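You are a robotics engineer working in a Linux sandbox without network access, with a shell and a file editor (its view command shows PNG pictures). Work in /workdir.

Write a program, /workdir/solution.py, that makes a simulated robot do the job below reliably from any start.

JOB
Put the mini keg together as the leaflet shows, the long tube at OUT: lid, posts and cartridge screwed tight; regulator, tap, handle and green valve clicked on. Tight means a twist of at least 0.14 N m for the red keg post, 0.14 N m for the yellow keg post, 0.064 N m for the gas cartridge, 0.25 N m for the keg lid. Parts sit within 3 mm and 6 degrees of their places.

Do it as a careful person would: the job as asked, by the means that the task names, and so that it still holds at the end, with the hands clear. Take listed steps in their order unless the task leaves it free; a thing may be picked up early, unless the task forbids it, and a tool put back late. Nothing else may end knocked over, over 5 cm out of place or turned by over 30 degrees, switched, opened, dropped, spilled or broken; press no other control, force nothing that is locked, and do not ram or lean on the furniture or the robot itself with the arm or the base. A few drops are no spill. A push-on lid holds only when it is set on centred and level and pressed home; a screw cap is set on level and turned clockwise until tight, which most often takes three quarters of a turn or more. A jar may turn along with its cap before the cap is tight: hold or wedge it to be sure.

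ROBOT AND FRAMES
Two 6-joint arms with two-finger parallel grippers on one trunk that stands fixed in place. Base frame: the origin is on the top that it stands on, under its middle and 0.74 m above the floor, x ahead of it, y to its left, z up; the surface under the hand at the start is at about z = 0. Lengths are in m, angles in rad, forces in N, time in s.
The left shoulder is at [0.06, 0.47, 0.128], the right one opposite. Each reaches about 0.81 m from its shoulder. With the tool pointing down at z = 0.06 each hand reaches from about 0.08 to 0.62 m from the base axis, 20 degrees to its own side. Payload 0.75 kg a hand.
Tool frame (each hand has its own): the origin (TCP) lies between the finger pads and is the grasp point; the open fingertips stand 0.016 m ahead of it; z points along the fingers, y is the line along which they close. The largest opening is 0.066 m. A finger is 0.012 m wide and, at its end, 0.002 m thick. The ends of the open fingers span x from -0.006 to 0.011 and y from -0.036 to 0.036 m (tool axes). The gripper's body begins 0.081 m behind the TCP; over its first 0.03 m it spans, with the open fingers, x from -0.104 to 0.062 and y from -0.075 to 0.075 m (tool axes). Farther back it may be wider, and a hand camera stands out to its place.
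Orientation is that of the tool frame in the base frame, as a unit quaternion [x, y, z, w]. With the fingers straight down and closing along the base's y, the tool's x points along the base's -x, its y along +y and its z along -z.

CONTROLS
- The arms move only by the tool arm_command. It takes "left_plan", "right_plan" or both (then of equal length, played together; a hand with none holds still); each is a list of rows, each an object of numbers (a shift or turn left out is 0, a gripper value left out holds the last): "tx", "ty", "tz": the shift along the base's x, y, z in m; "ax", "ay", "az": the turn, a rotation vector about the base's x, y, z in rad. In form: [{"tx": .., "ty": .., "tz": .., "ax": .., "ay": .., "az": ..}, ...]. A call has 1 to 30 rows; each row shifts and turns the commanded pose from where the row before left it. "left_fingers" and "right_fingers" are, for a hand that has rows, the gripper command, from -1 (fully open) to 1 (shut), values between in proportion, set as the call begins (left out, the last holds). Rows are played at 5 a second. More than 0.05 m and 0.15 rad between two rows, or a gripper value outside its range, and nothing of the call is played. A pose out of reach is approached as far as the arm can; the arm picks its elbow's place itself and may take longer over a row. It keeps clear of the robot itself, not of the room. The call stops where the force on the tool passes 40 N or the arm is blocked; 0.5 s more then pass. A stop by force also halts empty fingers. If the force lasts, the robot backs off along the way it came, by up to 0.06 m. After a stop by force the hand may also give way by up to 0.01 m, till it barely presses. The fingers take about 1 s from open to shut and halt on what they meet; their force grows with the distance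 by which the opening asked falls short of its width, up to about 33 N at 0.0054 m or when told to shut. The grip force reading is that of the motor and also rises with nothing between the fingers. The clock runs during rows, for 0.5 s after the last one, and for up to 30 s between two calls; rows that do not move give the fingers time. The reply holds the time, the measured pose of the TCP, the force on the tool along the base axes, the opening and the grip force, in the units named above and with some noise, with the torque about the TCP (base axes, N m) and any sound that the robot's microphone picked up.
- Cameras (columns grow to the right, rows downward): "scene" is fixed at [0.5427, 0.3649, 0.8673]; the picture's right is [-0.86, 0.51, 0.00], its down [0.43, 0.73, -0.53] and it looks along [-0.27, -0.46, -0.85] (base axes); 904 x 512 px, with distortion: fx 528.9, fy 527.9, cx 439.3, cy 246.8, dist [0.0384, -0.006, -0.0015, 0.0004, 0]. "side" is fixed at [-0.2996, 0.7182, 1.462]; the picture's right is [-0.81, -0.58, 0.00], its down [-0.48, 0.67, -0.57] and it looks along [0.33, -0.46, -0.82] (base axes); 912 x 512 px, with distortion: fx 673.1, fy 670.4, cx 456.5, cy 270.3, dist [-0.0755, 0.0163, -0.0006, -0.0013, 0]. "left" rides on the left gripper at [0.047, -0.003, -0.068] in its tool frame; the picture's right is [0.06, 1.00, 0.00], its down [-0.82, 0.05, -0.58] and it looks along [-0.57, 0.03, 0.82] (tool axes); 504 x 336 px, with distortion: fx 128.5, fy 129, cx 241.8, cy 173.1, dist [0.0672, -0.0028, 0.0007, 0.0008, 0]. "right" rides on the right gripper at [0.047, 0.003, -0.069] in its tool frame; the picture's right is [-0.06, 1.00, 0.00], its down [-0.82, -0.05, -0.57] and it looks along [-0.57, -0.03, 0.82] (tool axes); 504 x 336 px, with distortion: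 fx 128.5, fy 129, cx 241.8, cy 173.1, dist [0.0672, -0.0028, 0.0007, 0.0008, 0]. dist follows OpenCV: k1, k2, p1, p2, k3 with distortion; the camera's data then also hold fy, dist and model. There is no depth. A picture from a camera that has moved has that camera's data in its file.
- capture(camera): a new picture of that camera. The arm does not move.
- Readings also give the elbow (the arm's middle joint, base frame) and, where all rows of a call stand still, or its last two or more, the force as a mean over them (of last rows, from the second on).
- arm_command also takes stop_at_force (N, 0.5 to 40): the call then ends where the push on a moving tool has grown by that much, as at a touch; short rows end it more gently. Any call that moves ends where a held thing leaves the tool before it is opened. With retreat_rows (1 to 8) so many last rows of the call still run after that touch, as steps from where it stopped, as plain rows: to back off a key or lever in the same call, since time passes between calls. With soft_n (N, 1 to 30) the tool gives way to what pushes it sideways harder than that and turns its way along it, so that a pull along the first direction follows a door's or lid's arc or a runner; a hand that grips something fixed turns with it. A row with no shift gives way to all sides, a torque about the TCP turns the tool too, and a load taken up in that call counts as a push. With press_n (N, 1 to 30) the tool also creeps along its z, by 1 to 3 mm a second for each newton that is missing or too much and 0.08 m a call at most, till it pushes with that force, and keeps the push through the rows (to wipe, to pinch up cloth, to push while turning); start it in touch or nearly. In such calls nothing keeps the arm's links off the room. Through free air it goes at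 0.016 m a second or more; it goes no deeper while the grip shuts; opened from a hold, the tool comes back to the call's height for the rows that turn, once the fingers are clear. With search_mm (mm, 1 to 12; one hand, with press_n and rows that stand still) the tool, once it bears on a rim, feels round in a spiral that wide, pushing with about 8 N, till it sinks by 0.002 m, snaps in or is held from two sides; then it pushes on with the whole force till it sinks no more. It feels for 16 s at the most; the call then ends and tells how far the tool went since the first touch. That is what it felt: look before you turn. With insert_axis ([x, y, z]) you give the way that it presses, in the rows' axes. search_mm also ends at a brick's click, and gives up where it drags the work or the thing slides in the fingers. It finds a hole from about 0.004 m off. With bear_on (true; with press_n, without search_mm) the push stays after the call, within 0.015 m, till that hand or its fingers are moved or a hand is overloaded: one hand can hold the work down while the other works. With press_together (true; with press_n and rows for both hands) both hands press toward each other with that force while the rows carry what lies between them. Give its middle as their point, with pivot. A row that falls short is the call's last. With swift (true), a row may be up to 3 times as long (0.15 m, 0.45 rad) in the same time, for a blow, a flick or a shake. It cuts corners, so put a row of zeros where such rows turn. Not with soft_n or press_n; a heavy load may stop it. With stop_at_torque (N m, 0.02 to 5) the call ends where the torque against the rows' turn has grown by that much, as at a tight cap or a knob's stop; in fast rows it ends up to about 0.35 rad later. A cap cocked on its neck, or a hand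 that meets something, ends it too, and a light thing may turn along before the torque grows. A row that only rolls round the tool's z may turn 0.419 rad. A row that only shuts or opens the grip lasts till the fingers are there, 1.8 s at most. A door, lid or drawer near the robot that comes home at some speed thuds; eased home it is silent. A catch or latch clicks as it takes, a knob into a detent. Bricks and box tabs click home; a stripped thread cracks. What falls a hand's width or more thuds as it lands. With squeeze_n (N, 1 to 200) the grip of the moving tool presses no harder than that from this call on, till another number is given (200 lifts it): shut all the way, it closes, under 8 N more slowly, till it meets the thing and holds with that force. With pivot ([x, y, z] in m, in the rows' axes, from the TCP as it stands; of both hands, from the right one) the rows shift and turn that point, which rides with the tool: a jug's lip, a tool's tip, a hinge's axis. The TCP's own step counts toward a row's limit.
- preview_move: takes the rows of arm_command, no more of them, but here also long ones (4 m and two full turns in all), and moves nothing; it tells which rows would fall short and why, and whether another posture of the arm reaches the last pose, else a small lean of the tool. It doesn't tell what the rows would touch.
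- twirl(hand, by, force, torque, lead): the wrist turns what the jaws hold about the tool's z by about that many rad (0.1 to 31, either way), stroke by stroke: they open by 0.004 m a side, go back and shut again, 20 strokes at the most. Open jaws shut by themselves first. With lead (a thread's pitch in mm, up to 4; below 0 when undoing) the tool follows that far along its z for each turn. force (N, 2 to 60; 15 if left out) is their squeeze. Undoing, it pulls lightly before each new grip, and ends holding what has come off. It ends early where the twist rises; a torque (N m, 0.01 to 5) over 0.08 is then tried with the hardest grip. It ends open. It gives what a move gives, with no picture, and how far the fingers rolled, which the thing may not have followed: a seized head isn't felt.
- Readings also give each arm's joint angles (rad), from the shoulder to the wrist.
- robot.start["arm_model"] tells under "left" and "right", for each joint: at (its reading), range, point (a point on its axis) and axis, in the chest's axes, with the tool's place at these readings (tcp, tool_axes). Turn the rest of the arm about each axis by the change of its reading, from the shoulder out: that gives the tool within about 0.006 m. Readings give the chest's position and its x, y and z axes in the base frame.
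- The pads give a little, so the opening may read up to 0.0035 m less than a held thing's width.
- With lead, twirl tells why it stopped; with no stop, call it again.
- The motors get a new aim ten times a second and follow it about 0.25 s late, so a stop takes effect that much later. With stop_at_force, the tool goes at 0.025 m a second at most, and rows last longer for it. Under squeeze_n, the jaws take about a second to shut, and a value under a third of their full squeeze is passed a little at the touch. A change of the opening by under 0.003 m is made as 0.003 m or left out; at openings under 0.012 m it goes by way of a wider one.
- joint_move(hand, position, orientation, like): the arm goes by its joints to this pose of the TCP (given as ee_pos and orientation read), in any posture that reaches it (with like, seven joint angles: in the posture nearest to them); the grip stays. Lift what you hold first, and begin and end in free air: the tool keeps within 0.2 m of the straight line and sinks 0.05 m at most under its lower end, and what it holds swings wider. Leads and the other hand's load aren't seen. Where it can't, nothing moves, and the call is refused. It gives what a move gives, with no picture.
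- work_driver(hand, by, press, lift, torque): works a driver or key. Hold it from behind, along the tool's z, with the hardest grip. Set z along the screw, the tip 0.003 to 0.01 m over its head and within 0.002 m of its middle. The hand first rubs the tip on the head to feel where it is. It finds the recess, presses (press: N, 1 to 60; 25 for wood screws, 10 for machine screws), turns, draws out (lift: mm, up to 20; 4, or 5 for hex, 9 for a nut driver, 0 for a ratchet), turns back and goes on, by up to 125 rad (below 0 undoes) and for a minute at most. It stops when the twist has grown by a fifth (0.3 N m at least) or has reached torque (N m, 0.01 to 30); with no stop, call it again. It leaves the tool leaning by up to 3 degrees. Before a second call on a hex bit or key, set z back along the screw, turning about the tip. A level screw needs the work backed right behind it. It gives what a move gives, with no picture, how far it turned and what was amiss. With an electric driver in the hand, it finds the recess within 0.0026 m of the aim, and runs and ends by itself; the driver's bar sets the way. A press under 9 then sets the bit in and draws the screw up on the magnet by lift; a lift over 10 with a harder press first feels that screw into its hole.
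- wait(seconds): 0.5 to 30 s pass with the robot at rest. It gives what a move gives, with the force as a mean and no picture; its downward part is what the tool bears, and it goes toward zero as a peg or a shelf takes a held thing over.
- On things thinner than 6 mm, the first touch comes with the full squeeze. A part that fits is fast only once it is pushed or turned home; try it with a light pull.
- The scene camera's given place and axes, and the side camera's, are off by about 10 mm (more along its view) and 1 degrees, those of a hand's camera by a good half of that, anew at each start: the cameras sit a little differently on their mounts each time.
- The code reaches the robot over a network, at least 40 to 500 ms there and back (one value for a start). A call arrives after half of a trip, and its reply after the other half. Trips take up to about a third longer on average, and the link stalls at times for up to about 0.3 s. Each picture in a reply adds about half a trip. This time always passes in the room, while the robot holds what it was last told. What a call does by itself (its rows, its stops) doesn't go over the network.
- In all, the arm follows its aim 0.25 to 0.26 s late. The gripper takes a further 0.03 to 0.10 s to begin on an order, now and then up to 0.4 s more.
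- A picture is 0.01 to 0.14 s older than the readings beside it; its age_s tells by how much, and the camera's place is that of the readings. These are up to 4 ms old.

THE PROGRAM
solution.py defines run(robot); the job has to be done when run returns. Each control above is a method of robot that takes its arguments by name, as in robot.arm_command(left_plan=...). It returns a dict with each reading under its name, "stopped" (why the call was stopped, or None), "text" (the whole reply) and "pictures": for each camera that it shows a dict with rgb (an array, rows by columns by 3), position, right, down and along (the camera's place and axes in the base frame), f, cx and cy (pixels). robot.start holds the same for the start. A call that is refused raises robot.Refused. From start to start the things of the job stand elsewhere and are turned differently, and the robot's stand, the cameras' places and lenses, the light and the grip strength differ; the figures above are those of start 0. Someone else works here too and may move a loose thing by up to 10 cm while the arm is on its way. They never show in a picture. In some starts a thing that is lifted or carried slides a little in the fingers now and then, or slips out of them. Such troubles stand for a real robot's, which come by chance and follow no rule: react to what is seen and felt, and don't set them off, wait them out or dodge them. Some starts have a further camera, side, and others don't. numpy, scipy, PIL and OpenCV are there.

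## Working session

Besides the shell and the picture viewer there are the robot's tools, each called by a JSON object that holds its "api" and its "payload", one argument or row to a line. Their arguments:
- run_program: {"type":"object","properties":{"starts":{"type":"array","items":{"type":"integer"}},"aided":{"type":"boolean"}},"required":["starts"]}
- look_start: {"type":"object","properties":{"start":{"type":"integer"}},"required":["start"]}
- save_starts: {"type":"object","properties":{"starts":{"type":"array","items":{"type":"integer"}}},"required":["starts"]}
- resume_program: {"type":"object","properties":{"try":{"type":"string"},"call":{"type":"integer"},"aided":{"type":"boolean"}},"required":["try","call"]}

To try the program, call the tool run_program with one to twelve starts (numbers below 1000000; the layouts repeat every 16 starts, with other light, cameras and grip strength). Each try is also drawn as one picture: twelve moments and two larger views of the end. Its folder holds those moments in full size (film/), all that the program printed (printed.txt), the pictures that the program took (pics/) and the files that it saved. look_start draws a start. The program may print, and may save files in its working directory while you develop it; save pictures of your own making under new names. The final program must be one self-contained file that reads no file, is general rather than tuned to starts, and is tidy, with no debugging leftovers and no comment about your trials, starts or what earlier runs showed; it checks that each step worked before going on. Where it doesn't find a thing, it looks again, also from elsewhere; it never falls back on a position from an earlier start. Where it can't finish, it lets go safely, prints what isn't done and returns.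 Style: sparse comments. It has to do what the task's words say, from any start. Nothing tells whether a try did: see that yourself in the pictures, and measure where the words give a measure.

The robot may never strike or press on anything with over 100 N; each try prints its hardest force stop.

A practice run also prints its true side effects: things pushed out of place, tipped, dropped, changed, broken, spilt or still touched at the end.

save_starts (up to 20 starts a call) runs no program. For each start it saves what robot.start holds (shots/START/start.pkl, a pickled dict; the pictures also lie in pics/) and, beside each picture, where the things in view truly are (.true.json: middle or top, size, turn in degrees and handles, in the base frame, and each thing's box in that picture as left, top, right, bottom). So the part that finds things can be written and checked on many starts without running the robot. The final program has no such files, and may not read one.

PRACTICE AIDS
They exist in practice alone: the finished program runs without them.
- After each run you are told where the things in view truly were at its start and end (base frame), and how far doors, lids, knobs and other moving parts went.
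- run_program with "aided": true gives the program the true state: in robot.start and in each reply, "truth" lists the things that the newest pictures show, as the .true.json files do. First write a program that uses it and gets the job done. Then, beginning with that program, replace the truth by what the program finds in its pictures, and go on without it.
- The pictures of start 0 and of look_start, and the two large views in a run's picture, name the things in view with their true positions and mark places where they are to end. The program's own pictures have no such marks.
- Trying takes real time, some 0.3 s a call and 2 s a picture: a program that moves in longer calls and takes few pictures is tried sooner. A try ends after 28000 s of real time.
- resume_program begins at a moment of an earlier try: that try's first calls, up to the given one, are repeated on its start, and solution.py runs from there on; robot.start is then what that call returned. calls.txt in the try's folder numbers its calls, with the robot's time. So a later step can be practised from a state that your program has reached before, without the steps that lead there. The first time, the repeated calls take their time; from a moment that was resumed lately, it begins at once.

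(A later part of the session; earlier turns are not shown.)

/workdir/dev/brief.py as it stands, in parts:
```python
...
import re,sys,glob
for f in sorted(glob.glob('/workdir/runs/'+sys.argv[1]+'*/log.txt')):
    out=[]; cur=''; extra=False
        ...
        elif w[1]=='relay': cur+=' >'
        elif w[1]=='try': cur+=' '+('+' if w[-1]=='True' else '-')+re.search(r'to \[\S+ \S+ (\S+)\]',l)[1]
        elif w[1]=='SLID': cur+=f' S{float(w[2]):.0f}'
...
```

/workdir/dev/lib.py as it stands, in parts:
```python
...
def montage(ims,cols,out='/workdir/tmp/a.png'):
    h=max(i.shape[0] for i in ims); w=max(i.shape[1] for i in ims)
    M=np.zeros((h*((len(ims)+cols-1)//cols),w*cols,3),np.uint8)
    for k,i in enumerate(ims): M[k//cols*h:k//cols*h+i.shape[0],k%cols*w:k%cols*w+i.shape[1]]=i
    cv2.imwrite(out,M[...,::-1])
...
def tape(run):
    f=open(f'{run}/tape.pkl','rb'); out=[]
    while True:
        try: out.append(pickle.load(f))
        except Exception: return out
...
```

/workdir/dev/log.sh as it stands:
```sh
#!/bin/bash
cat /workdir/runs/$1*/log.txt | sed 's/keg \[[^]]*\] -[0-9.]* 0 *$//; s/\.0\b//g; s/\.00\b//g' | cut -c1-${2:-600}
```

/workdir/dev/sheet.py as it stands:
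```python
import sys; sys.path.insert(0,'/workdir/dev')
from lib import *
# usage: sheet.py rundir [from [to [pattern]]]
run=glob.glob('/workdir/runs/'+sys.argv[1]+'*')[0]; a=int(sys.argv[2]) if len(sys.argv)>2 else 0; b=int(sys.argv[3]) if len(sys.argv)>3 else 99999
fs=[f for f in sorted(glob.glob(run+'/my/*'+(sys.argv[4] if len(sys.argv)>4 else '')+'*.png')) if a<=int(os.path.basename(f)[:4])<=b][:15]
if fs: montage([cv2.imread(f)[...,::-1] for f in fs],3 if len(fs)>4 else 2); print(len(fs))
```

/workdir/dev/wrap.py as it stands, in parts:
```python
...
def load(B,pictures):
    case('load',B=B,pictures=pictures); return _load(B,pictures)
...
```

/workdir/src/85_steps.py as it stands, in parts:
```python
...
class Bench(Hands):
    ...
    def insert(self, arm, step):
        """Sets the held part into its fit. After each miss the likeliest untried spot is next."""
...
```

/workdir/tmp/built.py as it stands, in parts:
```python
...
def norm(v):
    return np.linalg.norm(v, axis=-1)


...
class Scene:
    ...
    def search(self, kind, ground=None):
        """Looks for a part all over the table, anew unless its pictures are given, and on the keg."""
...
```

```bash
cd /workdir; python dev/brief.py 050
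```

```text
050_start71  #170| gask r2.2 +12.1 s0.70 #209| lid r0.3 +5.5 s0.55 T8,5,S84@2.06 #317| valv r9.5 > valv r1.6 +2.0 #374| sho l0.6 -33.7 -33.1 -32.9 S6 -33.5 +20.7 S3 +20.8 S5 +23.8 S6 +23.1 S6 +21.9 S5 +18.7 S6 +20.9 S6 S8 -33.9 +22.9 S7 +23.6 S7 +22.9 S8 +22.5 S6 !!642:the short tube does not go in!! +22.2 s0.12 #668| lon l1.4 -103.2 -104.0 S2 +90.1 s0.24 #744| popp l5.7 -7.2 +2.0 s0.28 #798| popp r0.3 +0.4 s0.31 #833| red l1.6 !!868:stopped in row 2 (left hand): the force on the tool passed i!! S5 S5 -15.2 -14.9 -15.1 -13.3 +6.0 s0.50 T11,25,25@3.00 #1048| yel r3.4 +6.2 s0.63 T19,30,45@3.07 #1184| regu l17.2 > regu l0.9 !!1206:the regulator is not where it was!! regu l0.8 !!1224:the regulator is not where it was!! regu l0.9 !!1242:the regulator is not where it was!! regu l0.8 !!1260:the regulator is not where it was!! SEARCH(regulator) regu l0.8 !!1322:the regulator is not where it was!! SEARCH(regulator) regu l0.8 !!1383:the regulator is not where it was!! SEARCH(regulator) regu l0.8 !!1464:the regulator is not where it was!!
050_start72  SEARCH(cartridge) #179| gask r2.2 +14.0 s0.66 #227| lid r0.3 +5.4 S1 s0.54 T8,4,S82@2.05 #331| valv r3.2 +0.6 #363| sho l0.1 +21.4 s0.18 #400| lon l2.4 -103.7 -104.1 +93.4 S2 s0.25 #479| popp l0.6 -8.5 +2.7 s0.24 #532| popp l1.6 S2 S1 +0.9 S2 s0.30 #569| red l2.7 +6.2 s0.64 T4,23,23@3.04 #698| yel r3.3 +6.0 s0.54 T7,24,28@3.03 #823| regu l17.4 > regu l0.3 +6.8 #883| tap r1.9 -16.4 S3 -14.5 S3 -14.8 -18.2 S2 +7.2 #984| SEARCH(cartridge) cart l2.0 -7.9 -8.2 -8.0 +4.2 s0.68 T6,16,13@3.01 #1207| hand r1.1 +1.4 #1248|
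050_start73  #171| gask r3.7 +14.8 s0.73 #215| lid r0.3 +5.6 s0.43 T6,S64,80@2.05 #319| valv r4.0 +0.4 #353| sho l0.6 +20.9 s0.12 #393| lon r2.8 -104.3 -103.6 -107.0 +93.6 s0.17 #472| popp l1.1 +-0.4 s0.23 #516| popp r2.1 S2 -7.8 +2.9 s0.27 #566| red rinf > red l1.1 !!594:stopped in row 2 (left hand): the force on the tool passed i!! red l1.7 -11.7 -12.0 -11.9 -12.0 -14.0 -10.9 -13.7 -9.4 -9.5 -11.3 -8.7 -8.3 -12.2 -11.0 -12.9 -13.2 !!857:the red post does not go in!! red l1.1 !!888:the fingers missed the red post!! red l1.1 +6.5 s0.50 T11,22,39@3.06 #1032| yel r1.3 +6.5 s0.37 T10,21,39@3.01 #1165| regu r18.8 > regu r2.9 +6.4 #1225| tap r2.5 -17.3 -17.7 -18.2 -18.1 +6.2 #1313| cart l2.1 +2.4 s0.70 T9,8,20@3.10 #1438| hand rinf > !!1454:stopped in row 11 (right hand): the held thing left the tool!! hand r3.4 +-0.1 +-0.2 +-0.6 !!1555:the handle does not go in!! hand r1.2 -11.3 +2.8 #1633|
050_start74  SEARCH(post) #193| gask r2.5 +14.2 s0.66 #240| lid r0.3 +4.9 s0.62 T11,26,S78@2.05 #344| valv rinf > valv l2.1 +0.6 #399| sho r2.7 S5 +20.7 s0.33 #439| lon l2.9 +92.3 s0.22 #475| popp l5.7 +1.3 s0.25 #515| popp r0.3 -6.3 +0.3 s0.44 #569| red r1.6 +5.4 s0.53 T24,11,S43@3.13 #752| yel r4.0 S4 S3 S4 +6.2 S3 s0.60 T10,23,26@3.00 #878| regu r2.9 !!885:the regulator is not where it was!! SEARCH(regulator) regu r2.9 !!946:the regulator is not where it was!! SEARCH(regulator) regu r2.9 !!1004:the regulator is not where it was!! SEARCH(regulator) regu r2.9 !!1062:the regulator is not where it was!! SEARCH(regulator) regu r2.9 !!1120:the regulator is not where it was!! SEARCH(regulator) regu r2.9 !!1178:the regulator is not where it was!! SEARCH(regulator) regu r2.9 !!1236:the regulator is not where it was!!
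050_start75  #172| gask r2.2 +14.4 s0.71 #216| lid r0.3 +5.0 s0.58 T6,40,81@2.09 #321| valv r9.6 > valv r1.7 +1.7 #376| sho l0.0 +22.2 s0.12 #415| lon l1.0 -106.3 -107.0 S2 -105.8 -104.7 -106.4 +93.5 s0.17 #531| popp l0.3 -8.7 +1.3 s0.39 #587| popp r0.4 +-0.1 s0.36 #625| red l2.2 +5.7 s0.60 T12,24,26@3.07 #756| yel r0.0 -12.0 -11.9 +6.6 s0.56 T19,25,48@3.12 #914| regu l17.4 > regu l0.1 S4 S9 S8 +4.8 #976| tap r2.4 +5.2 #1019| cart l0.1 +4.2 s0.77 T10,18,17@3.07 #1141| hand r5.2 +2.1 #1179|
```

```bash
cd /workdir && bash dev/log.sh 050_start73 190 | awk '$1>=353 && $1<=395'; echo; bash dev/log.sh 050_start75 190 | awk '$1>=415 && $1<=532'| grep -v " keg \| fit "; cat tmp/tr.py
```

```text
 353 SAVED 3 t 712.60
 353 ==== short tube left cost 0.57 lean 37.50 depth 8 at [0 0 35] yaw 30
 356 fit 0.68 [1.7 0.4 -1.2 0.1 0.2 0]
 358 fit 0.66 [-0.2 -0.5 0.4 -0 -0.2 0.1]
 360 fit 0.67 [0.3 -0 -0.1 -0.1 -0.1 0.1]
 366 shut 9.90 14 32.80
 368 load 1 0.08 [0 -0 -0 -1.1 -0.2 0.8] slid 0.19 [-3.4 0 -2 3.3 252.2 0.9] 9.90
 370 watch 5.18 [39.5 -108.5 138.1] 86.63
 374 keg 0.67 206 [-1.1 -0.6 0.3 -1.1 -3 7.1]
 374 keg 0.56 280 [-0.2 0.1 0.2 1.1 -0.6 -8.1]
 374 load 2 0.16 [-1.4 0.1 0.1 -6.5 5.7 4.9] slid 0.24 [2.9 -0 -6.4 4.7 452 -2.9] 9.90
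 377 keg 0.69 200 [-0 -0.1 0.2 -1.1 -2.4 6.4]
 377 keg 0.57 271 [-0.2 0.1 0.4 1.5 -1.7 -5.8]
 377 load 2 0.13 [-1.5 0 -0.3 -2.9 3.5 2.9] slid 0.27 [3.9 -0.1 -6 6.4 367.5 2.6] 9.90
 386 try [0 0] from [-0 0.9 35.1] to [2.4 1.3 20.9] mouth 34 [-2.1 4.3 -0.3] True
 388 keg 0.64 188 [-0.1 0 0.4 -2.3 -3.9 4.5]
 388 keg 0.57 264 [-0.6 -0.1 -0 -0.3 -2.8 1.6]
 388 load 2 0.14 [-0.5 -0 -1.2 0.1 11.2 -0.1] slid 0.20 [0.6 -0.2 -5.9 -2.7 180.9 -16.3] 9.90
 388 IN seen [1.8 2.8 21.4]
 393 keg 0.65 201 [0.1 0.3 0.4 -1.2 -2.3 0.6]
 393 keg 0.55 295 [-0.5 -0.2 0.2 1.2 0.5 -3.2]
 393 sits short tube 0.12 0.30 2 [0.1 0.1 0 -3.2 4.9 0]
 393 TRUTH short tube [-69.9 -3.7 117] yaw -76 tilt 86 
 393 SAVED 4 t 771.20
 393 ==== long tube right cost 2.79 lean -52.50 depth 8 at [0 -0 105] yaw 180

 415 sits short tube 0.12 0.25 2 [-0.1 -0.1 0.2 5.4 -1 -0]
 415 TRUTH short tube [-58 1 108] yaw -124 tilt 0 
 415 SAVED 4 t 905.40
 415 ==== long tube left cost 0.96 lean 30 depth 8 at [0 0 105] yaw 60
 426 shut 12.40 14 32.80
 428 load 1 0.64 [-0.4 -0.1 -0.1 1.7 -0.8 -1.1] slid 0.64 [-0.8 -0.1 0.3 2 4.8 -1.3] 12.40
 429 watch 6.25 [44.4 -121.9 75.2] 85.24
 432 load 2 0.62 [-0.8 -0.1 0.3 0.7 6.5 -0.5] slid 0.63 [-1.2 -0.1 1 0.9 15.1 -0.7] 12.40
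 435 load 2 0.63 [-0.7 -0 -0 1.8 5.4 -1.2] slid 0.64 [-0.9 -0.1 0.4 1.6 7.7 -1] 12.40
 444 try [0 0] from [0.3 1.5 106.4] to [2.9 -2.3 106.3] mouth 104 [-0.5 3.2 8.8] False
 449 load 2 0.52 [-0.7 -0.1 -0 19.3 9.5 -14.6] slid 0.50 [-3.1 0.2 4.5 19.6 -55.6 1.5] 12.20
 449 upright 1.53
 457 try [0 0] from [-0.7 -1.2 107] to [-0.7 -1.6 107] mouth 104 [-1.4 5.7 5.3] False
 460 load 2 0.28 [-0.7 -0 0 -10.5 4.6 6.9] slid 0.58 [-1.6 -0.1 1.6 32.3 -18.4 0.1] 12.20
 460 SLID 2.41
 473 try [0 0] from [0.3 -1.4 107.8] to [1.4 -5.8 105.8] mouth 104 [-1.9 3 8.8] False
 478 load 2 0.29 [-1.1 -0.1 -0.1 -2.2 9 1.5] slid 0.39 [-2.3 -0 1.1 8 -135.3 4.2] 11.80
 478 upright 1.89
 491 try [0 0] from [-0.2 2.1 105.4] to [1.2 -1.7 104.7] mouth 104 [-1.2 4.2 7.5] False
 498 load 2 0.36 [-0.9 -0.2 -0.5 18.9 3.2 -17.9] slid 0.36 [-2.4 0.1 2.6 15 -103.8 5.5] 11.80
 498 upright 2.04
 508 try [0 0.2] from [-0.6 0.6 106.9] to [1.7 -2.4 106.4] mouth 104 [1.7 -3.9 11.5] False
 512 load 2 0.26 [-1.9 -0.1 1.4 -2.4 -4.6 1.4] slid 0.35 [-3.1 -0.1 -3.4 27.7 -182 19.7] 11.60
 512 upright 2.01
 521 try [0 0.2] from [-0.2 0.4 109.5] to [-0.7 -0.6 93.5] mouth 104 [-2 3.6 0.9] True
 523 load 2 0.30 [-1.5 -0.2 0.6 12.6 -2 -7.7] slid 0.44 [-1.6 -0 -1.4 15.9 -241.5 13.3] 11.60
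 523 IN seen [-4.4 -1.7 92]
 524 sink [1.1 -0.3 -0.2] [1.9 -6.1 10.3]
 525 sink [-1.5 -4.6 -12.2] [0.2 -2.2 24.3]
 526 sink [-5.3 -6.2 -28.5] [-1.3 -2.7 28.8]
 528 HEARD thud
 529 HEARD thud
 531 sits long tube 0.17 0.34 2 [-0.1 -0.1 -0.1 2.3 -14.1 -0.4]
 531 TRUTH long tube [-1614 -1363 -735] yaw 107 tilt 89 
 531 SAVED 5 t 1075.10
 531 ==== poppet left cost 0.29 lean 7.50 depth 11 at [0 0 15] yaw 75
import sys; sys.path.insert(0,'/workdir/dev')
from lib import *
run=glob.glob('/workdir/runs/'+sys.argv[1]+'*')[0]; name=sys.argv[2]; side=sys.argv[3]; rs=[tuple(map(int,a.split('-'))) for a in sys.argv[4:]]
f=open(run+'/tape.pkl','rb'); n=-1; last=None; R=None
while True:
    try: c,k,r=pickle.load(f)
    except Exception: break
    n+=1
    if 'clock' in r: R=r
    if c!='capture' or k['camera']!=side or not any(a<=n<=b for a,b in rs) or not r.get('truth'): continue
    keg=[t for t in r['truth'] if t['name']=='mini keg']
    if keg: last=keg[0]
    for t in r['truth']:
        if name in t['name'] and last and t['centre'][2]>0.1:
            rel=turn(Z,-last['yaw']*DEG)@(np.array(t['centre'])-[*last['centre'][:2],0])
            e=np.array(R[side+'_ee_pos'])*1e3
            print(n,np.round(rel*1e3).astype(int),'tilt',t['tilt'],'ee',np.round(e,1),'true-ee',np.round(np.array(t['centre'])*1e3-e,1))
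```

```bash
cd /workdir && python dev/sheet.py 050_start73 353 394
```

```text
12
```

View /workdir/tmp/a.png

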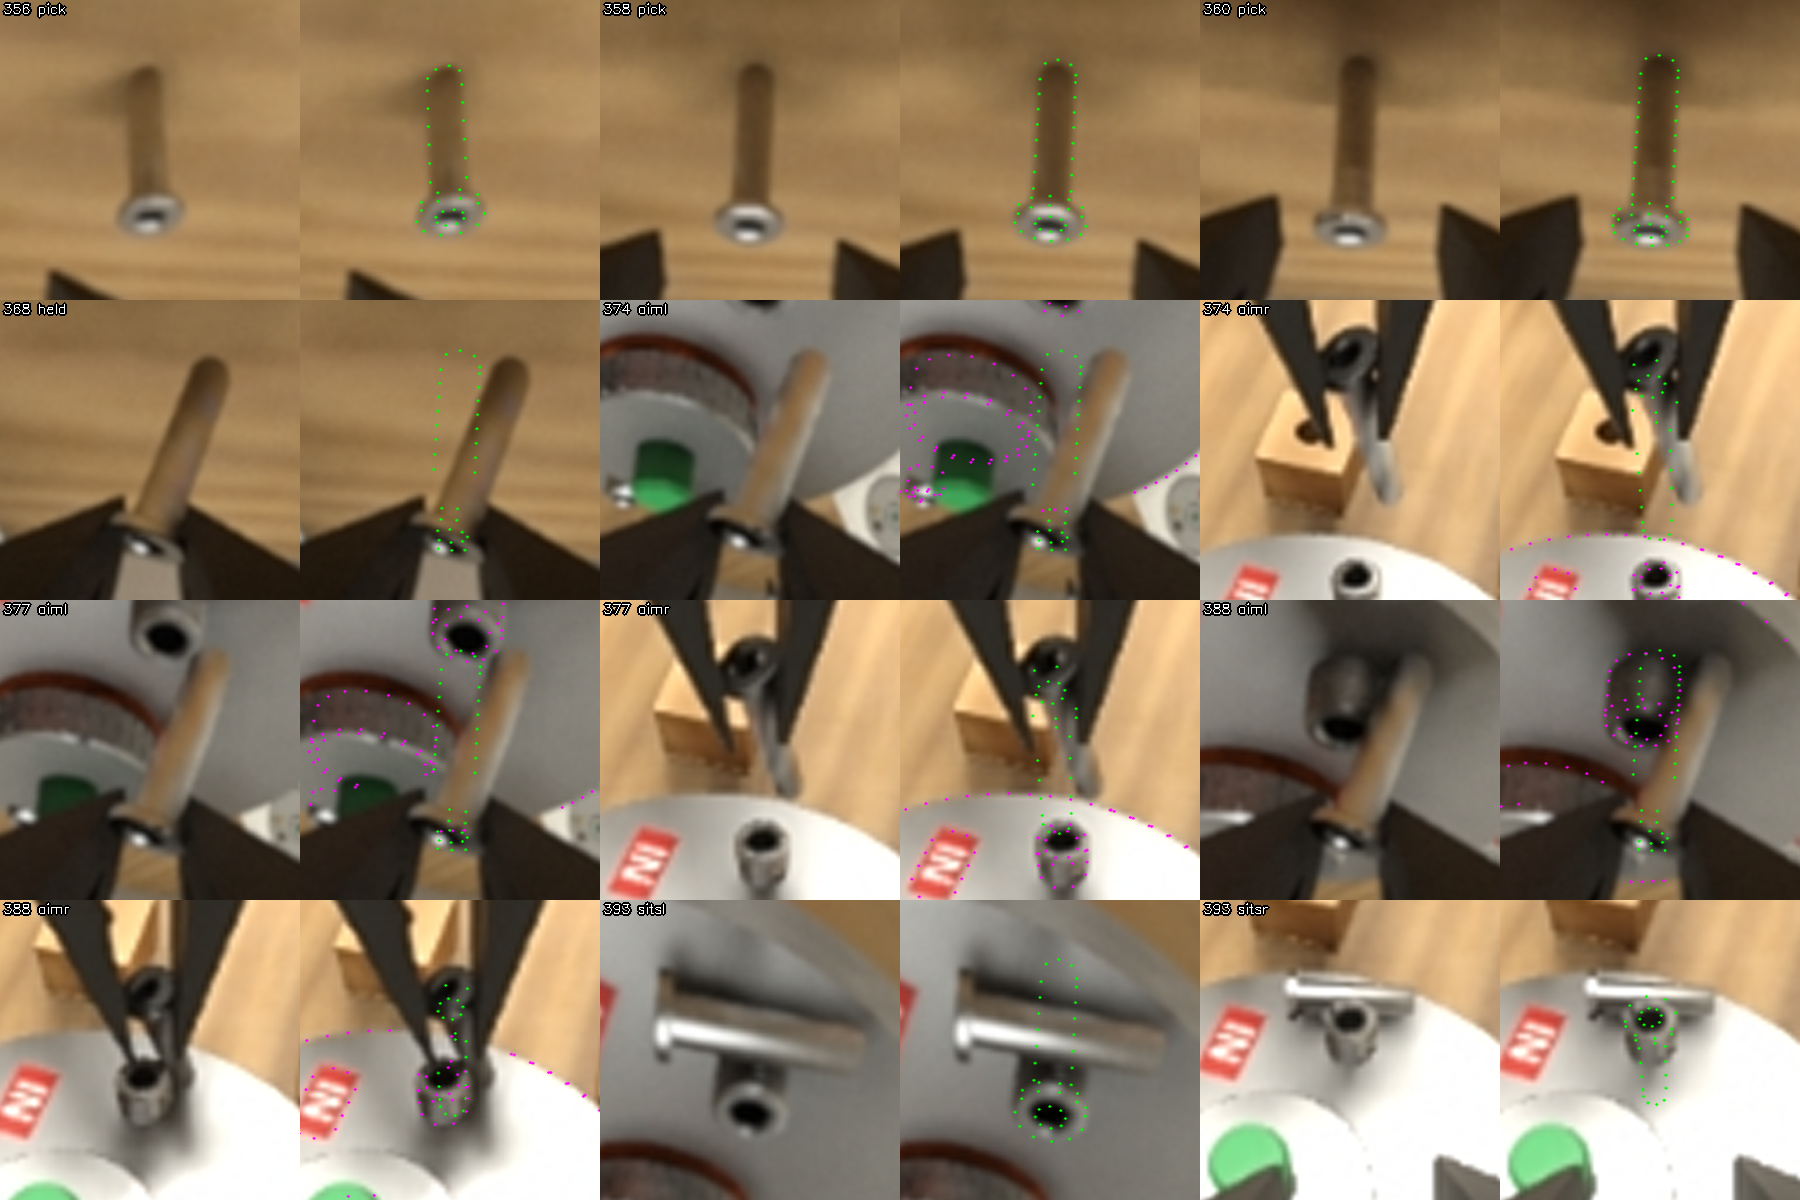

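```bash
cd /workdir && cat > tmp/g1.py <<'EOF'
import sys; sys.path.insert(0,'/workdir/dev')
from lib import *
import re
want=sys.argv[1]
for run in sorted(sum([glob.glob('/workdir/runs/'+r+'*') for r in sys.argv[2:]],[])):
    if not os.path.exists(run+'/log.txt'): continue
    f=open(run+'/tape.pkl','rb'); n=-1; tilt={}; first=None
    while True:
        try: c,k,r=pickle.load(f)
        except Exception: break
        n+=1
        if c=='capture' and r.get('truth'):
            e=np.array(r[k['camera']+'_ee_pos']) if k['camera']+'_ee_pos' in r else None
            ts=[t for t in r['truth'] if want.split()[0] in t['name'] and want.split()[-1] in t['name']]
            if ts and e is not None: tilt[n]=min(ts,key=lambda t:norm(e-t['centre']))['tilt']
    cur=None
    for l in open(run+'/log.txt'):
        w=l.split()
        if '====' in l or w[1]=='SAVED':
            if cur: print(cur)
            cur=None
            m=re.search(r'==== (.*) (left|right) cost (\S+) lean (\S+) depth (\S+) at \[\S+ \S+ (\S+)\]',l)
            if m and m[1]==want: cur=f'{run[14:17]}_{run[-2:]} {m[2][0]} lean {float(m[4]):.0f} d{float(m[5]):.0f} h{float(m[6]):.0f}'
        elif cur and len(cur)<260:
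            if w[1]=='shut': cur+=f' shut {w[2][:-1]}'
            elif w[1]=='load': cur+=f' ({w[3][1:]}/{w[w.index("slid")+1][1:]} t{tilt.get(int(w[0]),-1):.0f})'
            elif w[1]=='try': cur+=' '+('+' if w[-1]=='True' else '-')+re.search(r'to \[\S+ \S+ (\S+)\]',l)[1]
EOF
for k in "short tube" "long tube" poppet; do echo $k; python tmp/g1.py "$k" 047 048 050; done
```

```text
short tube
047_60 l lean 30 d8 h35 shut 12.0 (.63/.65 t-1) (.44/.44 t-1) (.45/.41 t-1) +21.9 (.45/.46 t-1)
047_61 l lean 22 d8 h35 shut 12.3 (.78/.79 t-1) (.61/.56 t-1) (.54/.43 t-1) +19.7 (.47/.48 t-1)
047_62 l lean 30 d8 h35 shut 10.1 (.65/.68 t-1) (.27/.49 t-1) (.47/.47 t-1) +22.8 (.41/.36 t-1)
047_63 l lean 22 d8 h35 shut 11.5 (.80/.79 t-1) (.49/.59 t-1) (.52/.52 t-1) +23.5 (.40/.41 t-1)
048_64 l lean 30 d8 h35 shut 11.5 (.63/.63 t-1) (.54/.55 t-1) (.56/.47 t-1) +21.9 (.46/.47 t-1)
048_65 l lean 52 d8 h35 shut 11.7 (.63/.75 t-1) (.49/.58 t-1) (.50/.57 t-1) +23.5 (.50/.54 t-1)
048_66 l lean 22 d8 h35 shut 11.5 (.73/.76 t-1) (.47/.42 t-1) (.45/.45 t-1) +22.0 (.40/.33 t-1)
048_67 r lean 22 d8 h35 shut 12.3 (.55/.57 t-1) (.54/.55 t-1) (.53/.40 t-1) +23.5 (.39/.52 t-1)
048_68 r lean 15 d8 h35 shut 11.7 (.76/.77 t-1) (.51/.56 t-1) (.49/.50 t-1) +22.7 (.51/.56 t-1)
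048_69 l lean 30 d8 h35 shut 11.4 (.47/.39 t-1) (.37/.37 t-1) (.29/.29 t-1) -34.7 (.27/.30 t-1) -34.3 (.26/.29 t-1) -34.3 (.31/.34 t-1) +26.3 (.32/.39 t-1)
050_71 l lean 38 d8 h35 shut 10.8 (.73/.65 t-1) (.40/.45 t-1) (.47/.56 t-1) -33.7 (.44/.48 t-1) -33.1 (.26/.47 t-1) -32.9 (.27/.55 t-1) -33.5 (.34/.52 t-1) +20.7 (.19/.40 t-1) (.25/.46 t-1) +20.8 (.24/.47 t-1) (.29/.43 t-1) +23.8 (.18/.40 t-1) (.23/.46 t-1) +23.1
050_72 l lean 22 d8 h35 shut 12.3 (.41/.45 t-1) (.49/.52 t-1) (.49/.46 t-1) +21.4 (.38/.39 t-1)
050_73 l lean 38 d8 h35 shut 9.9 (.08/.19 t-1) (.16/.24 t-1) (.13/.27 t-1) +20.9 (.14/.20 t-1)
050_74 r lean 52 d11 h35 shut 12.5 (.49/.60 t-1) (.29/.49 t-1) (.57/.58 t-1) +20.7 (.27/.35 t-1)
050_75 l lean 15 d8 h35 shut 10.8 (.69/.71 t-1) (.51/.56 t-1) (.53/.53 t-1) +22.2 (.39/.40 t-1)
long tube
047_60 l lean -52 d11 h105 shut 12.5 (.76/.80 t-1) (.50/.55 t-1) (.47/.53 t-1) -105.1 (.54/.58 t-1) +89.6 (.51/.52 t-1)
047_61 l lean -45 d8 h105 shut 10.6 (.75/.79 t-1) (.75/.75 t-1) (.67/.67 t-1) -105.0 (.73/.73 t-1) +91.6 (.70/.71 t-1)
047_62 l lean -52 d11 h105 shut 12.2 (.81/.82 t-1) (.61/.65 t-1) (.67/.67 t-1) +92.7 (.63/.59 t-1)
047_63 l lean -45 d8 h105 shut 11.5 (.78/.79 t-1) (.61/.56 t-1) (.69/.71 t-1) +87.9 (.46/.47 t-1)
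048_64 l lean -52 d11 h105 shut 12.2 (.78/.80 t-1) (.65/.68 t-1) (.61/.63 t-1) +90.5 (.69/.70 t-1)
048_65 r lean -52 d8 h105 shut 10.8 (.77/.75 t-1) (.56/.54 t-1) (.53/.68 t-1) +93.1 (.78/.78 t-1)
048_66 l lean -45 d8 h105 shut 11.6 (.74/.77 t-1) (.60/.61 t-1) (.58/.58 t-1) -103.1 (.62/.62 t-1) -100.2 (.69/.69 t-1) +91.8 (.67/.68 t-1)
048_67 r lean -52 d8 h105 shut 10.4 (.73/.72 t-1) (.55/.56 t-1) (.66/.66 t-1) +92.1 (.70/.66 t-1)
048_68 r lean 30 d8 h105 shut 11.5 (.68/.69 t-1) (.57/.64 t-1) (.57/.59 t-1) -105.3 (.53/.55 t-1) -104.6 (.50/.57 t-1) -105.1 (.52/.58 t-1) +92.7 (.55/.55 t-1)
048_69 l lean -52 d11 h105 shut 11.7 (.75/.77 t-1) (.68/.69 t-1) (.65/.65 t-1) +93.3 (.57/.57 t-1)
050_71 l lean -38 d8 h105 shut 11.6 (.73/.74 t-1) (.63/.64 t-1) (.60/.63 t-1) -103.2 (.48/.47 t-1) -104.0 (.30/.64 t-1) +90.1 (.54/.54 t-1)
050_72 l lean -45 d8 h105 shut 10.6 (.73/.75 t-1) (.62/.65 t-1) (.58/.62 t-1) -103.7 (.55/.63 t-1) -104.1 (.60/.64 t-1) +93.4 (.47/.67 t-1)
050_73 r lean -52 d8 h105 shut 10.5 (.73/.77 t-1) (.49/.66 t-1) (.43/.54 t-1) -104.3 (.38/.57 t-1) -103.6 (.51/.64 t-1) -107.0 (.46/.64 t-1) +93.6 (.34/.60 t-1)
050_74 l lean -52 d8 h105 shut 10.5 (.77/.79 t-1) (.73/.75 t-1) (.72/.74 t-1) +92.3 (.78/.75 t-1)
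050_75 l lean 30 d8 h105 shut 12.4 (.64/.64 t-1) (.62/.63 t-1) (.63/.64 t-1) -106.3 (.52/.50 t-1) -107.0 (.28/.58 t-1) -105.8 (.29/.39 t-1) -104.7 (.36/.36 t-1) -106.4 (.26/.35 t-1) +93.5 (.30/.44 t-1)
poppet
047_60 r lean 15 d11 h15 shut 9.0 (.44/.51 t-1) (.43/.38 t-1) (.35/.42 t-1) +1.0 (.38/.40 t-1)
047_60 r lean 8 d11 h15 shut 9.0 (.50/.56 t-1) (.41/.42 t-1) (.35/.34 t-1) -2.5 (.34/.31 t-1) -3.0 (.32/.31 t-1) -2.7 (.28/.38 t-1) +-2.7 (.36/.28 t-1)
047_61 r lean 22 d14 h15 shut 9.2 (.43/.48 t-1) (.32/.38 t-1) (.26/.43 t-1) -5.4 (.27/.35 t-1) +0.6 (.28/.30 t-1)
047_61 r lean 15 d11 h15 shut 9.0 (.48/.50 t-1) (.43/.37 t-1) (.27/.39 t-1) +-1.1 (.41/.43 t-1)
047_62 l lean 30 d14 h15 shut 9.1 (.28/.39 t-1) (.33/.29 t-1) (.35/.39 t-1) -2.6 (.30/.38 t-1) -6.9 (.36/.44 t-1) -7.1 (.44/.47 t-1) -3.2 (.34/.41 t-1) -3.6 (.41/.44 t-1) -4.0 (.30/.43 t-1) (.35/.36 t-1) (.35/.58 t-1)
047_62 l lean 82 d14 h15 shut 9.1 (.25/.29 t-1) (.31/.37 t-1) (.34/.45 t-1) -4.1 (.32/.41 t-1) +-2.6 (.18/.34 t-1)
047_62 r lean -30 d14 h15 shut 9.1 (.71/.76 t-1) (.59/.65 t-1) (.51/.59 t-1) -3.7 (.57/.62 t-1) -3.1 (.52/.52 t-1) -3.3 (.52/.57 t-1) -3.1 (.58/.56 t-1) -2.9 (.57/.56 t-1) +2.2 (.54/.63 t-1)
047_63 l lean 22 d11 h15 shut 9.2 (.39/.40 t-1) (.42/.45 t-1) (.40/.29 t-1) +2.0 (.27/.31 t-1)
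047_63 l lean 45 d14 h15 shut 9.2 (.30/.37 t-1) (.31/.48 t-1) (.41/.41 t-1) +1.8 (.30/.41 t-1)
048_64 l lean 22 d11 h15 shut 9.2 (.56/.53 t-1) (.47/.47 t-1) (.38/.38 t-1) +1.9 (.35/.37 t-1)
048_64 r lean 30 d14 h15 shut 9.0 (.42/.52 t-1) (.39/.40 t-1) (.35/.41 t-1) +2.1 (.36/.51 t-1)
048_65 r lean 15 d11 h15 shut 9.0 (.46/.53 t-1) (.44/.46 t-1) (.45/.47 t-1) +1.5 (.35/.34 t-1)
048_65 r lean 8 d11 h15 shut 9.0 (.30/.41 t-1) (.30/.39 t-1) (.35/.35 t-1) +2.9 (.41/.46 t-1)
048_66 l lean 22 d11 h15 shut 9.2 (.43/.49 t-1) (.34/.42 t-1) (.35/.27 t-1) +1.3 (.27/.32 t-1)
048_66 l lean 45 d14 h15 shut 9.1 (.45/.49 t-1) (.31/.40 t-1) (.47/.47 t-1) +1.2 (.52/.52 t-1)
048_67 r lean 15 d11 h15 shut 9.0 (.19/.30 t-1) (.42/.43 t-1) (.34/.31 t-1) +2.5 (.29/.33 t-1)
048_67 r lean 8 d14 h15 shut 9.0 (.58/.60 t-1) (.28/.30 t-1) (.30/.29 t-1) +2.3 (.31/.34 t-1)
048_68 r lean 15 d11 h15 shut 9.2 (.49/.52 t-1) (.51/.54 t-1) (.41/.45 t-1) +2.6 (.32/.41 t-1)
048_68 r lean 8 d11 h15 shut 9.2 (.47/.55 t-1) (.43/.44 t-1) (.40/.45 t-1) +2.1 (.27/.37 t-1)
048_69 r lean 15 d11 h15 shut 9.0 (.49/.49 t-1) (.45/.48 t-1) (.37/.35 t-1) +2.6 (.38/.43 t-1)
048_69 r lean 30 d14 h15 shut 9.0 (.27/.29 t-1) (.44/.44 t-1) (.41/.43 t-1) +1.4 (.35/.41 t-1)
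050_71 l lean 45 d14 h15 shut 9.1 (.38/.52 t-1) (.33/.38 t-1) (.32/.42 t-1) -7.2 (.30/.34 t-1) +2.0 (.30/.44 t-1)
050_71 r lean 8 d11 h15 shut 9.0 (.44/.48 t-1) (.40/.44 t-1) (.27/.40 t-1) +0.4 (.27/.28 t-1)
050_72 l lean 22 d11 h15 shut 9.2 (.41/.21 t-1) (.41/.39 t-1) (.38/.29 t-1) -8.5 (.42/.32 t-1) +2.7 (.36/.42 t-1)
050_72 l lean 45 d14 h15 shut 9.1 (.25/.37 t-1) (.28/.45 t-1) (.29/.43 t-1) +0.9 (.21/.35 t-1)
050_73 l lean 38 d14 h15 shut 9.0 (.34/.36 t-1) (.40/.42 t-1) (.33/.38 t-1) +-0.4 (.40/.53 t-1)
050_73 r lean 22 d11 h15 shut 9.0 (.41/.51 t-1) (.24/.25 t-1) (.25/.36 t-1) -7.8 (.40/.41 t-1) +2.9 (.30/.25 t-1)
050_74 l lean 52 d14 h15 shut 9.0 (.46/.57 t-1) (.59/.59 t-1) (.49/.50 t-1) +1.3 (.45/.47 t-1)
050_74 r lean 8 d11 h15 shut 9.0 (.51/.54 t-1) (.40/.36 t-1) (.39/.44 t-1) -6.3 (.32/.37 t-1) +0.3 (.38/.48 t-1)
050_75 l lean 8 d11 h15 shut 9.0 (.43/.49 t-1) (.43/.46 t-1) (.43/.43 t-1) -8.7 (.31/.35 t-1) +1.3 (.34/.38 t-1)
050_75 r lean 15 d11 h15 shut 9.1 (.51/.57 t-1) (.44/.39 t-1) (.33/.39 t-1) +-0.1 (.33/.43 t-1)
```

```bash
cd /workdir && bash dev/log.sh 050_start74 150 | awk '$1>=878 && $1<=950' | grep -v " keg "; bash dev/log.sh 050_start74 150 | grep "look regul" | head -2;  bash dev/log.sh 050_start71 150 | awk '$1>=1184 && $1<=1226' | grep -v " keg "; python - <<'EOF'
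import sys; sys.path.insert(0,'dev')
from lib import *
fs=[f for f in sorted(glob.glob('runs/050_start74/my/*')) if 878<=int(os.path.basename(f)[:4])<=946][:6]+[f for f in sorted(glob.glob('runs/050_start71/my/*')) if 1198<=int(os.path.basename(f)[:4])<=1226][:6]
montage([cv2.imread(f)[...,::-1] for f in fs],3)
EOF
```

```text
 878 TRUTH yellow post [58.7 -0.2 129] yaw -140 tilt 0 
 878 SAVED 9 t 1647.10
 878 ==== regulator right cost 2.88 lean -45 depth 11 at [-0 -4.8 27] yaw 0
 881 fit 0.44 [-1.1 0.9 -0.3 -0.2 0.5 3.8]
 883 fit 0.31 [1.4 -0.5 0.8 -0.1 -1.1 -14]
 885 fit 0.21 [0.7 -0.3 0.3 0.2 -0.6 -12.9]
 885 TROUBLE the regulator is not where it was
 897 look regulator [151.1 -111.1 16.4] NOTHING
 897 SEARCH regulator
 940 look regulator [149.2 -111.5 13.2] 0.51 [150 -111.3 15.4] -0.15 err [0, -1, 1] tilt 99
 940 ==== regulator right cost 2.88 lean -45 depth 11 at [-0 -4.8 27] yaw 0
 942 fit 0.44 [-0.2 0.5 0.2 -0.3 -0.2 -10.4]
 944 fit 0.32 [0.6 -0.2 0.6 -0.2 -0.3 -3.5]
 946 fit 0.23 [0.5 -0.2 0.2 0.1 -0.5 -4.7]
 946 TROUBLE the regulator is not where it was
 137 look regulator [149.3 -111.1 13.9] 0.52 [150.1 -111.2 15.7] -0.15 err [0, -1, 2] tilt 99
 897 look regulator [151.1 -111.1 16.4] NOTHING
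1184 TRUTH yellow post [58.2 1 129] yaw -149 tilt 0 
1184 SAVED 9 t 1896.90
1184 ==== regulator left cost 17.24 lean 60 depth 11 at [0 -4.8 27] yaw 240
1184 relay 2.45 1.57 left 60 [310 190 0]
1187 fit 0.54 [0.3 -0.1 0.6 0.5 0.7 0.7]
1189 fit 0.53 [-0.4 0.1 -0 0.6 0.4 -4.9]
1191 fit 0.54 [0.1 -0.1 -0 0.6 0.6 -2.8]
1193 shut 33.80 34.50 33.40
1195 load 1 0.49 [0 0.1 -0.1 -13 11.7 -6.4] slid 0.56 [-1.6 0.2 1.8 -20.8 -37.5 -10.4] 33.80
1197 load 1 0.46 [0.3 0.2 0 -0.9 24.2 -0.8] slid 0.45 [-1.8 0.3 2.9 3.6 -49.4 3.1] 33.80
1200 ==== regulator left cost 0.87 lean 37.50 depth 11 at [-0 -0 11] yaw 0
1202 fit 0.33 [0.2 -1.3 0 -4.6 4.2 -16.8]
1204 fit 0.30 [-0.2 -0.1 0 -0.1 0.2 2.5]
1206 fit 0.25 [-0.2 0 0 -0.1 0.3 1.3]
1206 TROUBLE the regulator is not where it was
1218 look regulator [311.5 188.9 23.9] 0.55 [311.7 188.7 24.2] 1 err [-3, 2, 0] tilt 0
1218 ==== regulator left cost 0.85 lean 37.50 depth 11 at [-0 -0 11] yaw 0
1220 fit 0.36 [0.6 -0.1 -0.1 0 -0.8 -5.5]
1222 fit 0.31 [1.3 0.7 1.2 1.2 1.5 -12.3]
1224 fit 0.26 [-2.6 -0.5 -1.5 -1.2 1.3 8.2]
1224 TROUBLE the regulator is not where it was
```

View /workdir/tmp/a.png

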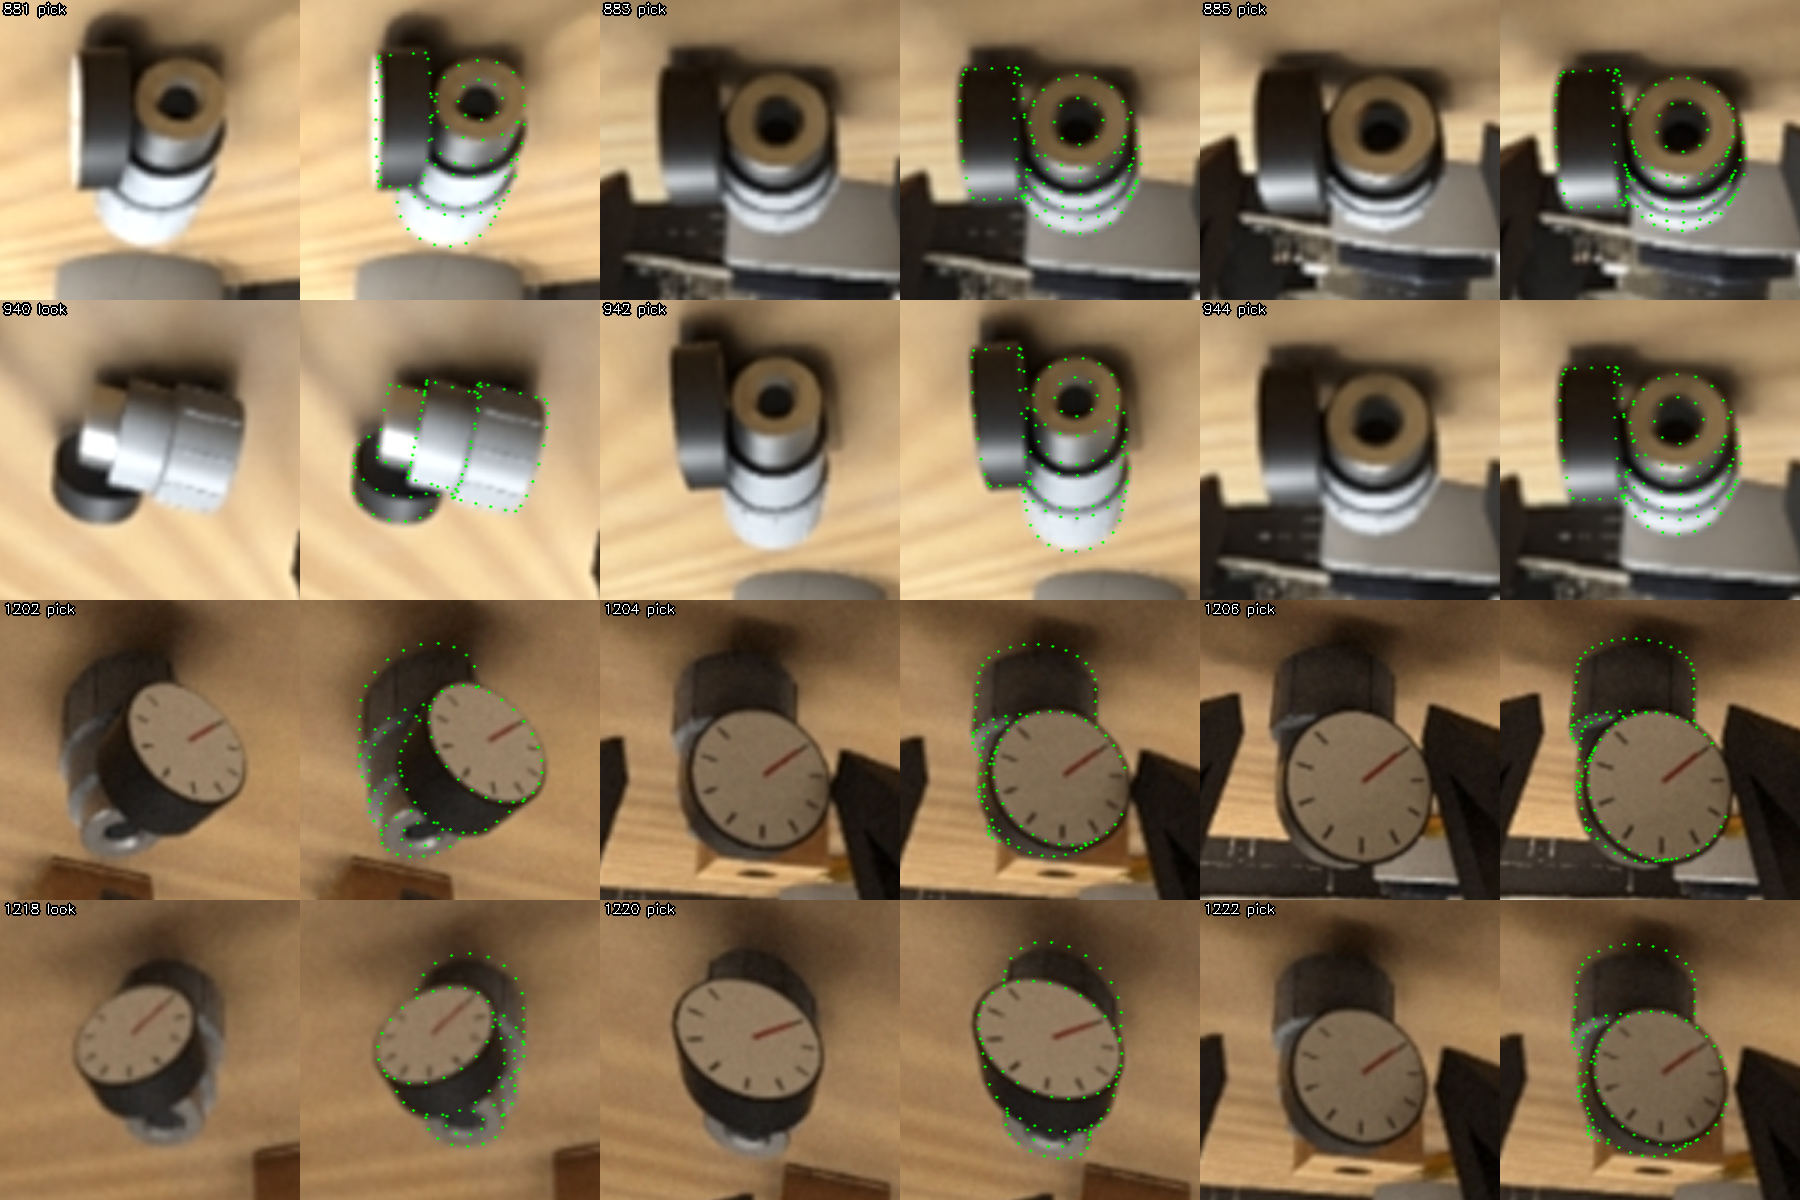

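```bash
cd /workdir && bash dev/log.sh 050_start73 170 | awk '$1>=1438 && $1<=1600' | grep -v " keg \| press "; python - <<'EOF'
import sys; sys.path.insert(0,'dev')
from lib import *
fs=[f for f in sorted(glob.glob('runs/050_start73/my/*')) if 1438<=int(os.path.basename(f)[:4])<=1520]
fs=fs[2:4]+fs[4:14]
montage([cv2.imread(f)[...,::-1] for f in fs],3)
EOF
```

```text
1438 TRUTH cartridge [-58.1 -0.1 191] yaw 131 tilt 0 
1438 SAVED 12 t 2468.80
1438 ==== handle right cost inf lean -172.50 depth 13.50 at [0 -0 40] yaw 0
1438 relay 2.24 1.27 right 105 [408.6 -367.1 9.7]
1442 fit 0.64 [-0.2 0.4 -1.2 -0.1 -0.1 9]
1444 fit 0.68 [-0.3 0.1 0.1 -0.3 -0.6 -3.4]
1446 fit 0.69 [-0 0 0.1 -0.1 -0.2 -0.2]
1451 shut 22.20 23.60 32.90
1453 load 1 0.51 [0.3 -0 -1 -3.5 21.9 -8] slid 0.55 [0.8 -0.1 -1.6 -3.8 35.7 -5.1] 22.20
1454 TROUBLE stopped in row 11 (right hand): the held thing left the tool; the commanded pose is now the measured one
1465 look handle [484.5 -252.2 10] 0.42 [481.2 -208.1 12.3] 0.05 err [-4, 8, -8] tilt 119
1471 look handle [481.2 -208.1 12.3] 0.46 [492.5 -211.9 13.8] 0.05 err [7, 4, -6] tilt 119
1471 ==== handle right cost 3.40 lean 90 depth 8 at [0 0 40] yaw 210
1473 fit 0.40 [-1.2 0.5 -0.4 0.4 0.1 -60.3]
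1475 fit 0.40 [-0.5 0.1 -0.5 -0 0 -57.1]
1477 fit 0.43 [-0.5 0.7 -1.1 -0.2 -0 -29.7]
1483 shut 21.90 23.60 32.80
1485 load 1 0.14 [-0.1 -0 -0.3 0 -4 -2.3] slid 0.24 [-4.5 -0 4.7 -2 -158.7 1.5] 21.90
1486 watch 4.90 [-90.4 32.9 115.1] 120.70
1490 load 2 0.12 [-0.8 -0.1 0.3 0.1 18.9 3.1] slid 0.15 [1.6 0.1 -5.2 -4.4 126.9 -3.1] 21.90
1493 load 2 0.08 [-0.1 -0 -0.7 -0.1 -15.3 7.6] slid 0.15 [2 0 -4.6 7.8 164.3 3.9] 21.90
1504 try [0 0] from [-0.2 0.1 13.8] to [0.8 1.3 -0.1] mouth 10.50 [0.6 0.5 0.6] True
1516 load 2 0.13 [0.2 0 -1.4 -1.1 -43.4 2.3] slid 0.19 [1.9 -0.2 -4.5 -28.2 234.7 -10.8] 21.90
1526 try [0 -0.2] from [0.2 -0.5 13.5] to [2.3 0.3 -0.2] mouth 10.50 [-1.9 -1 1.1] True
1536 load 2 0.11 [-0.8 -0 -0.3 1.9 -26.3 -7.4] slid 0.18 [1 0.1 -4.9 1.7 53.1 2.9] 21.60
1546 try [-0.2 -0.2] from [-0.3 -0.2 12] to [0.8 -0 -0.6] mouth 10.50 [-1.6 -0.6 0.5] True
1555 TROUBLE the handle does not go in
1562 load 1 0.14 [-1 -0 -1.2 -0 -2.1 0.3] slid 0.23 [-2.7 -0.1 -0.6 3.9 313.7 0.1] 21.30
1574 look handle [441.8 -469.5 13.3] 0.69 [430.5 -477.5 14.4] 0.05 err [6, 6, 3] tilt 86
1574 ==== handle right cost 1.22 lean 45 depth 8 at [0 0 40] yaw 135
1576 fit 0.72 [-0 -0 -1 -0.4 0.5 1.9]
1578 fit 0.76 [0.3 -0.1 0.5 0.1 -0.1 -2.2]
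1580 fit 0.77 [-0 -0 0.1 0 -0.1 1.1]
1585 shut 22.20 23.60 32.80
1587 load 1 0.57 [0.3 0 -0.1 -5 -1.9 5.2] slid 0.60 [-1.5 0.1 1 1.3 103 14] 22.20
1588 watch 6.33 [-86.1 72.3 65.2] 65.78
1592 load 2 0.61 [0.2 0.1 0.2 -14.4 -62.5 2.9] slid 0.61 [0.2 0.1 0.1 -15.5 -66.5 2.5] 22.20
1595 load 2 0.59 [0.1 0.1 0.4 -11.8 -62.9 2.5] slid 0.59 [0.2 0.1 0.3 -13.6 -65.7 2] 22.20
```

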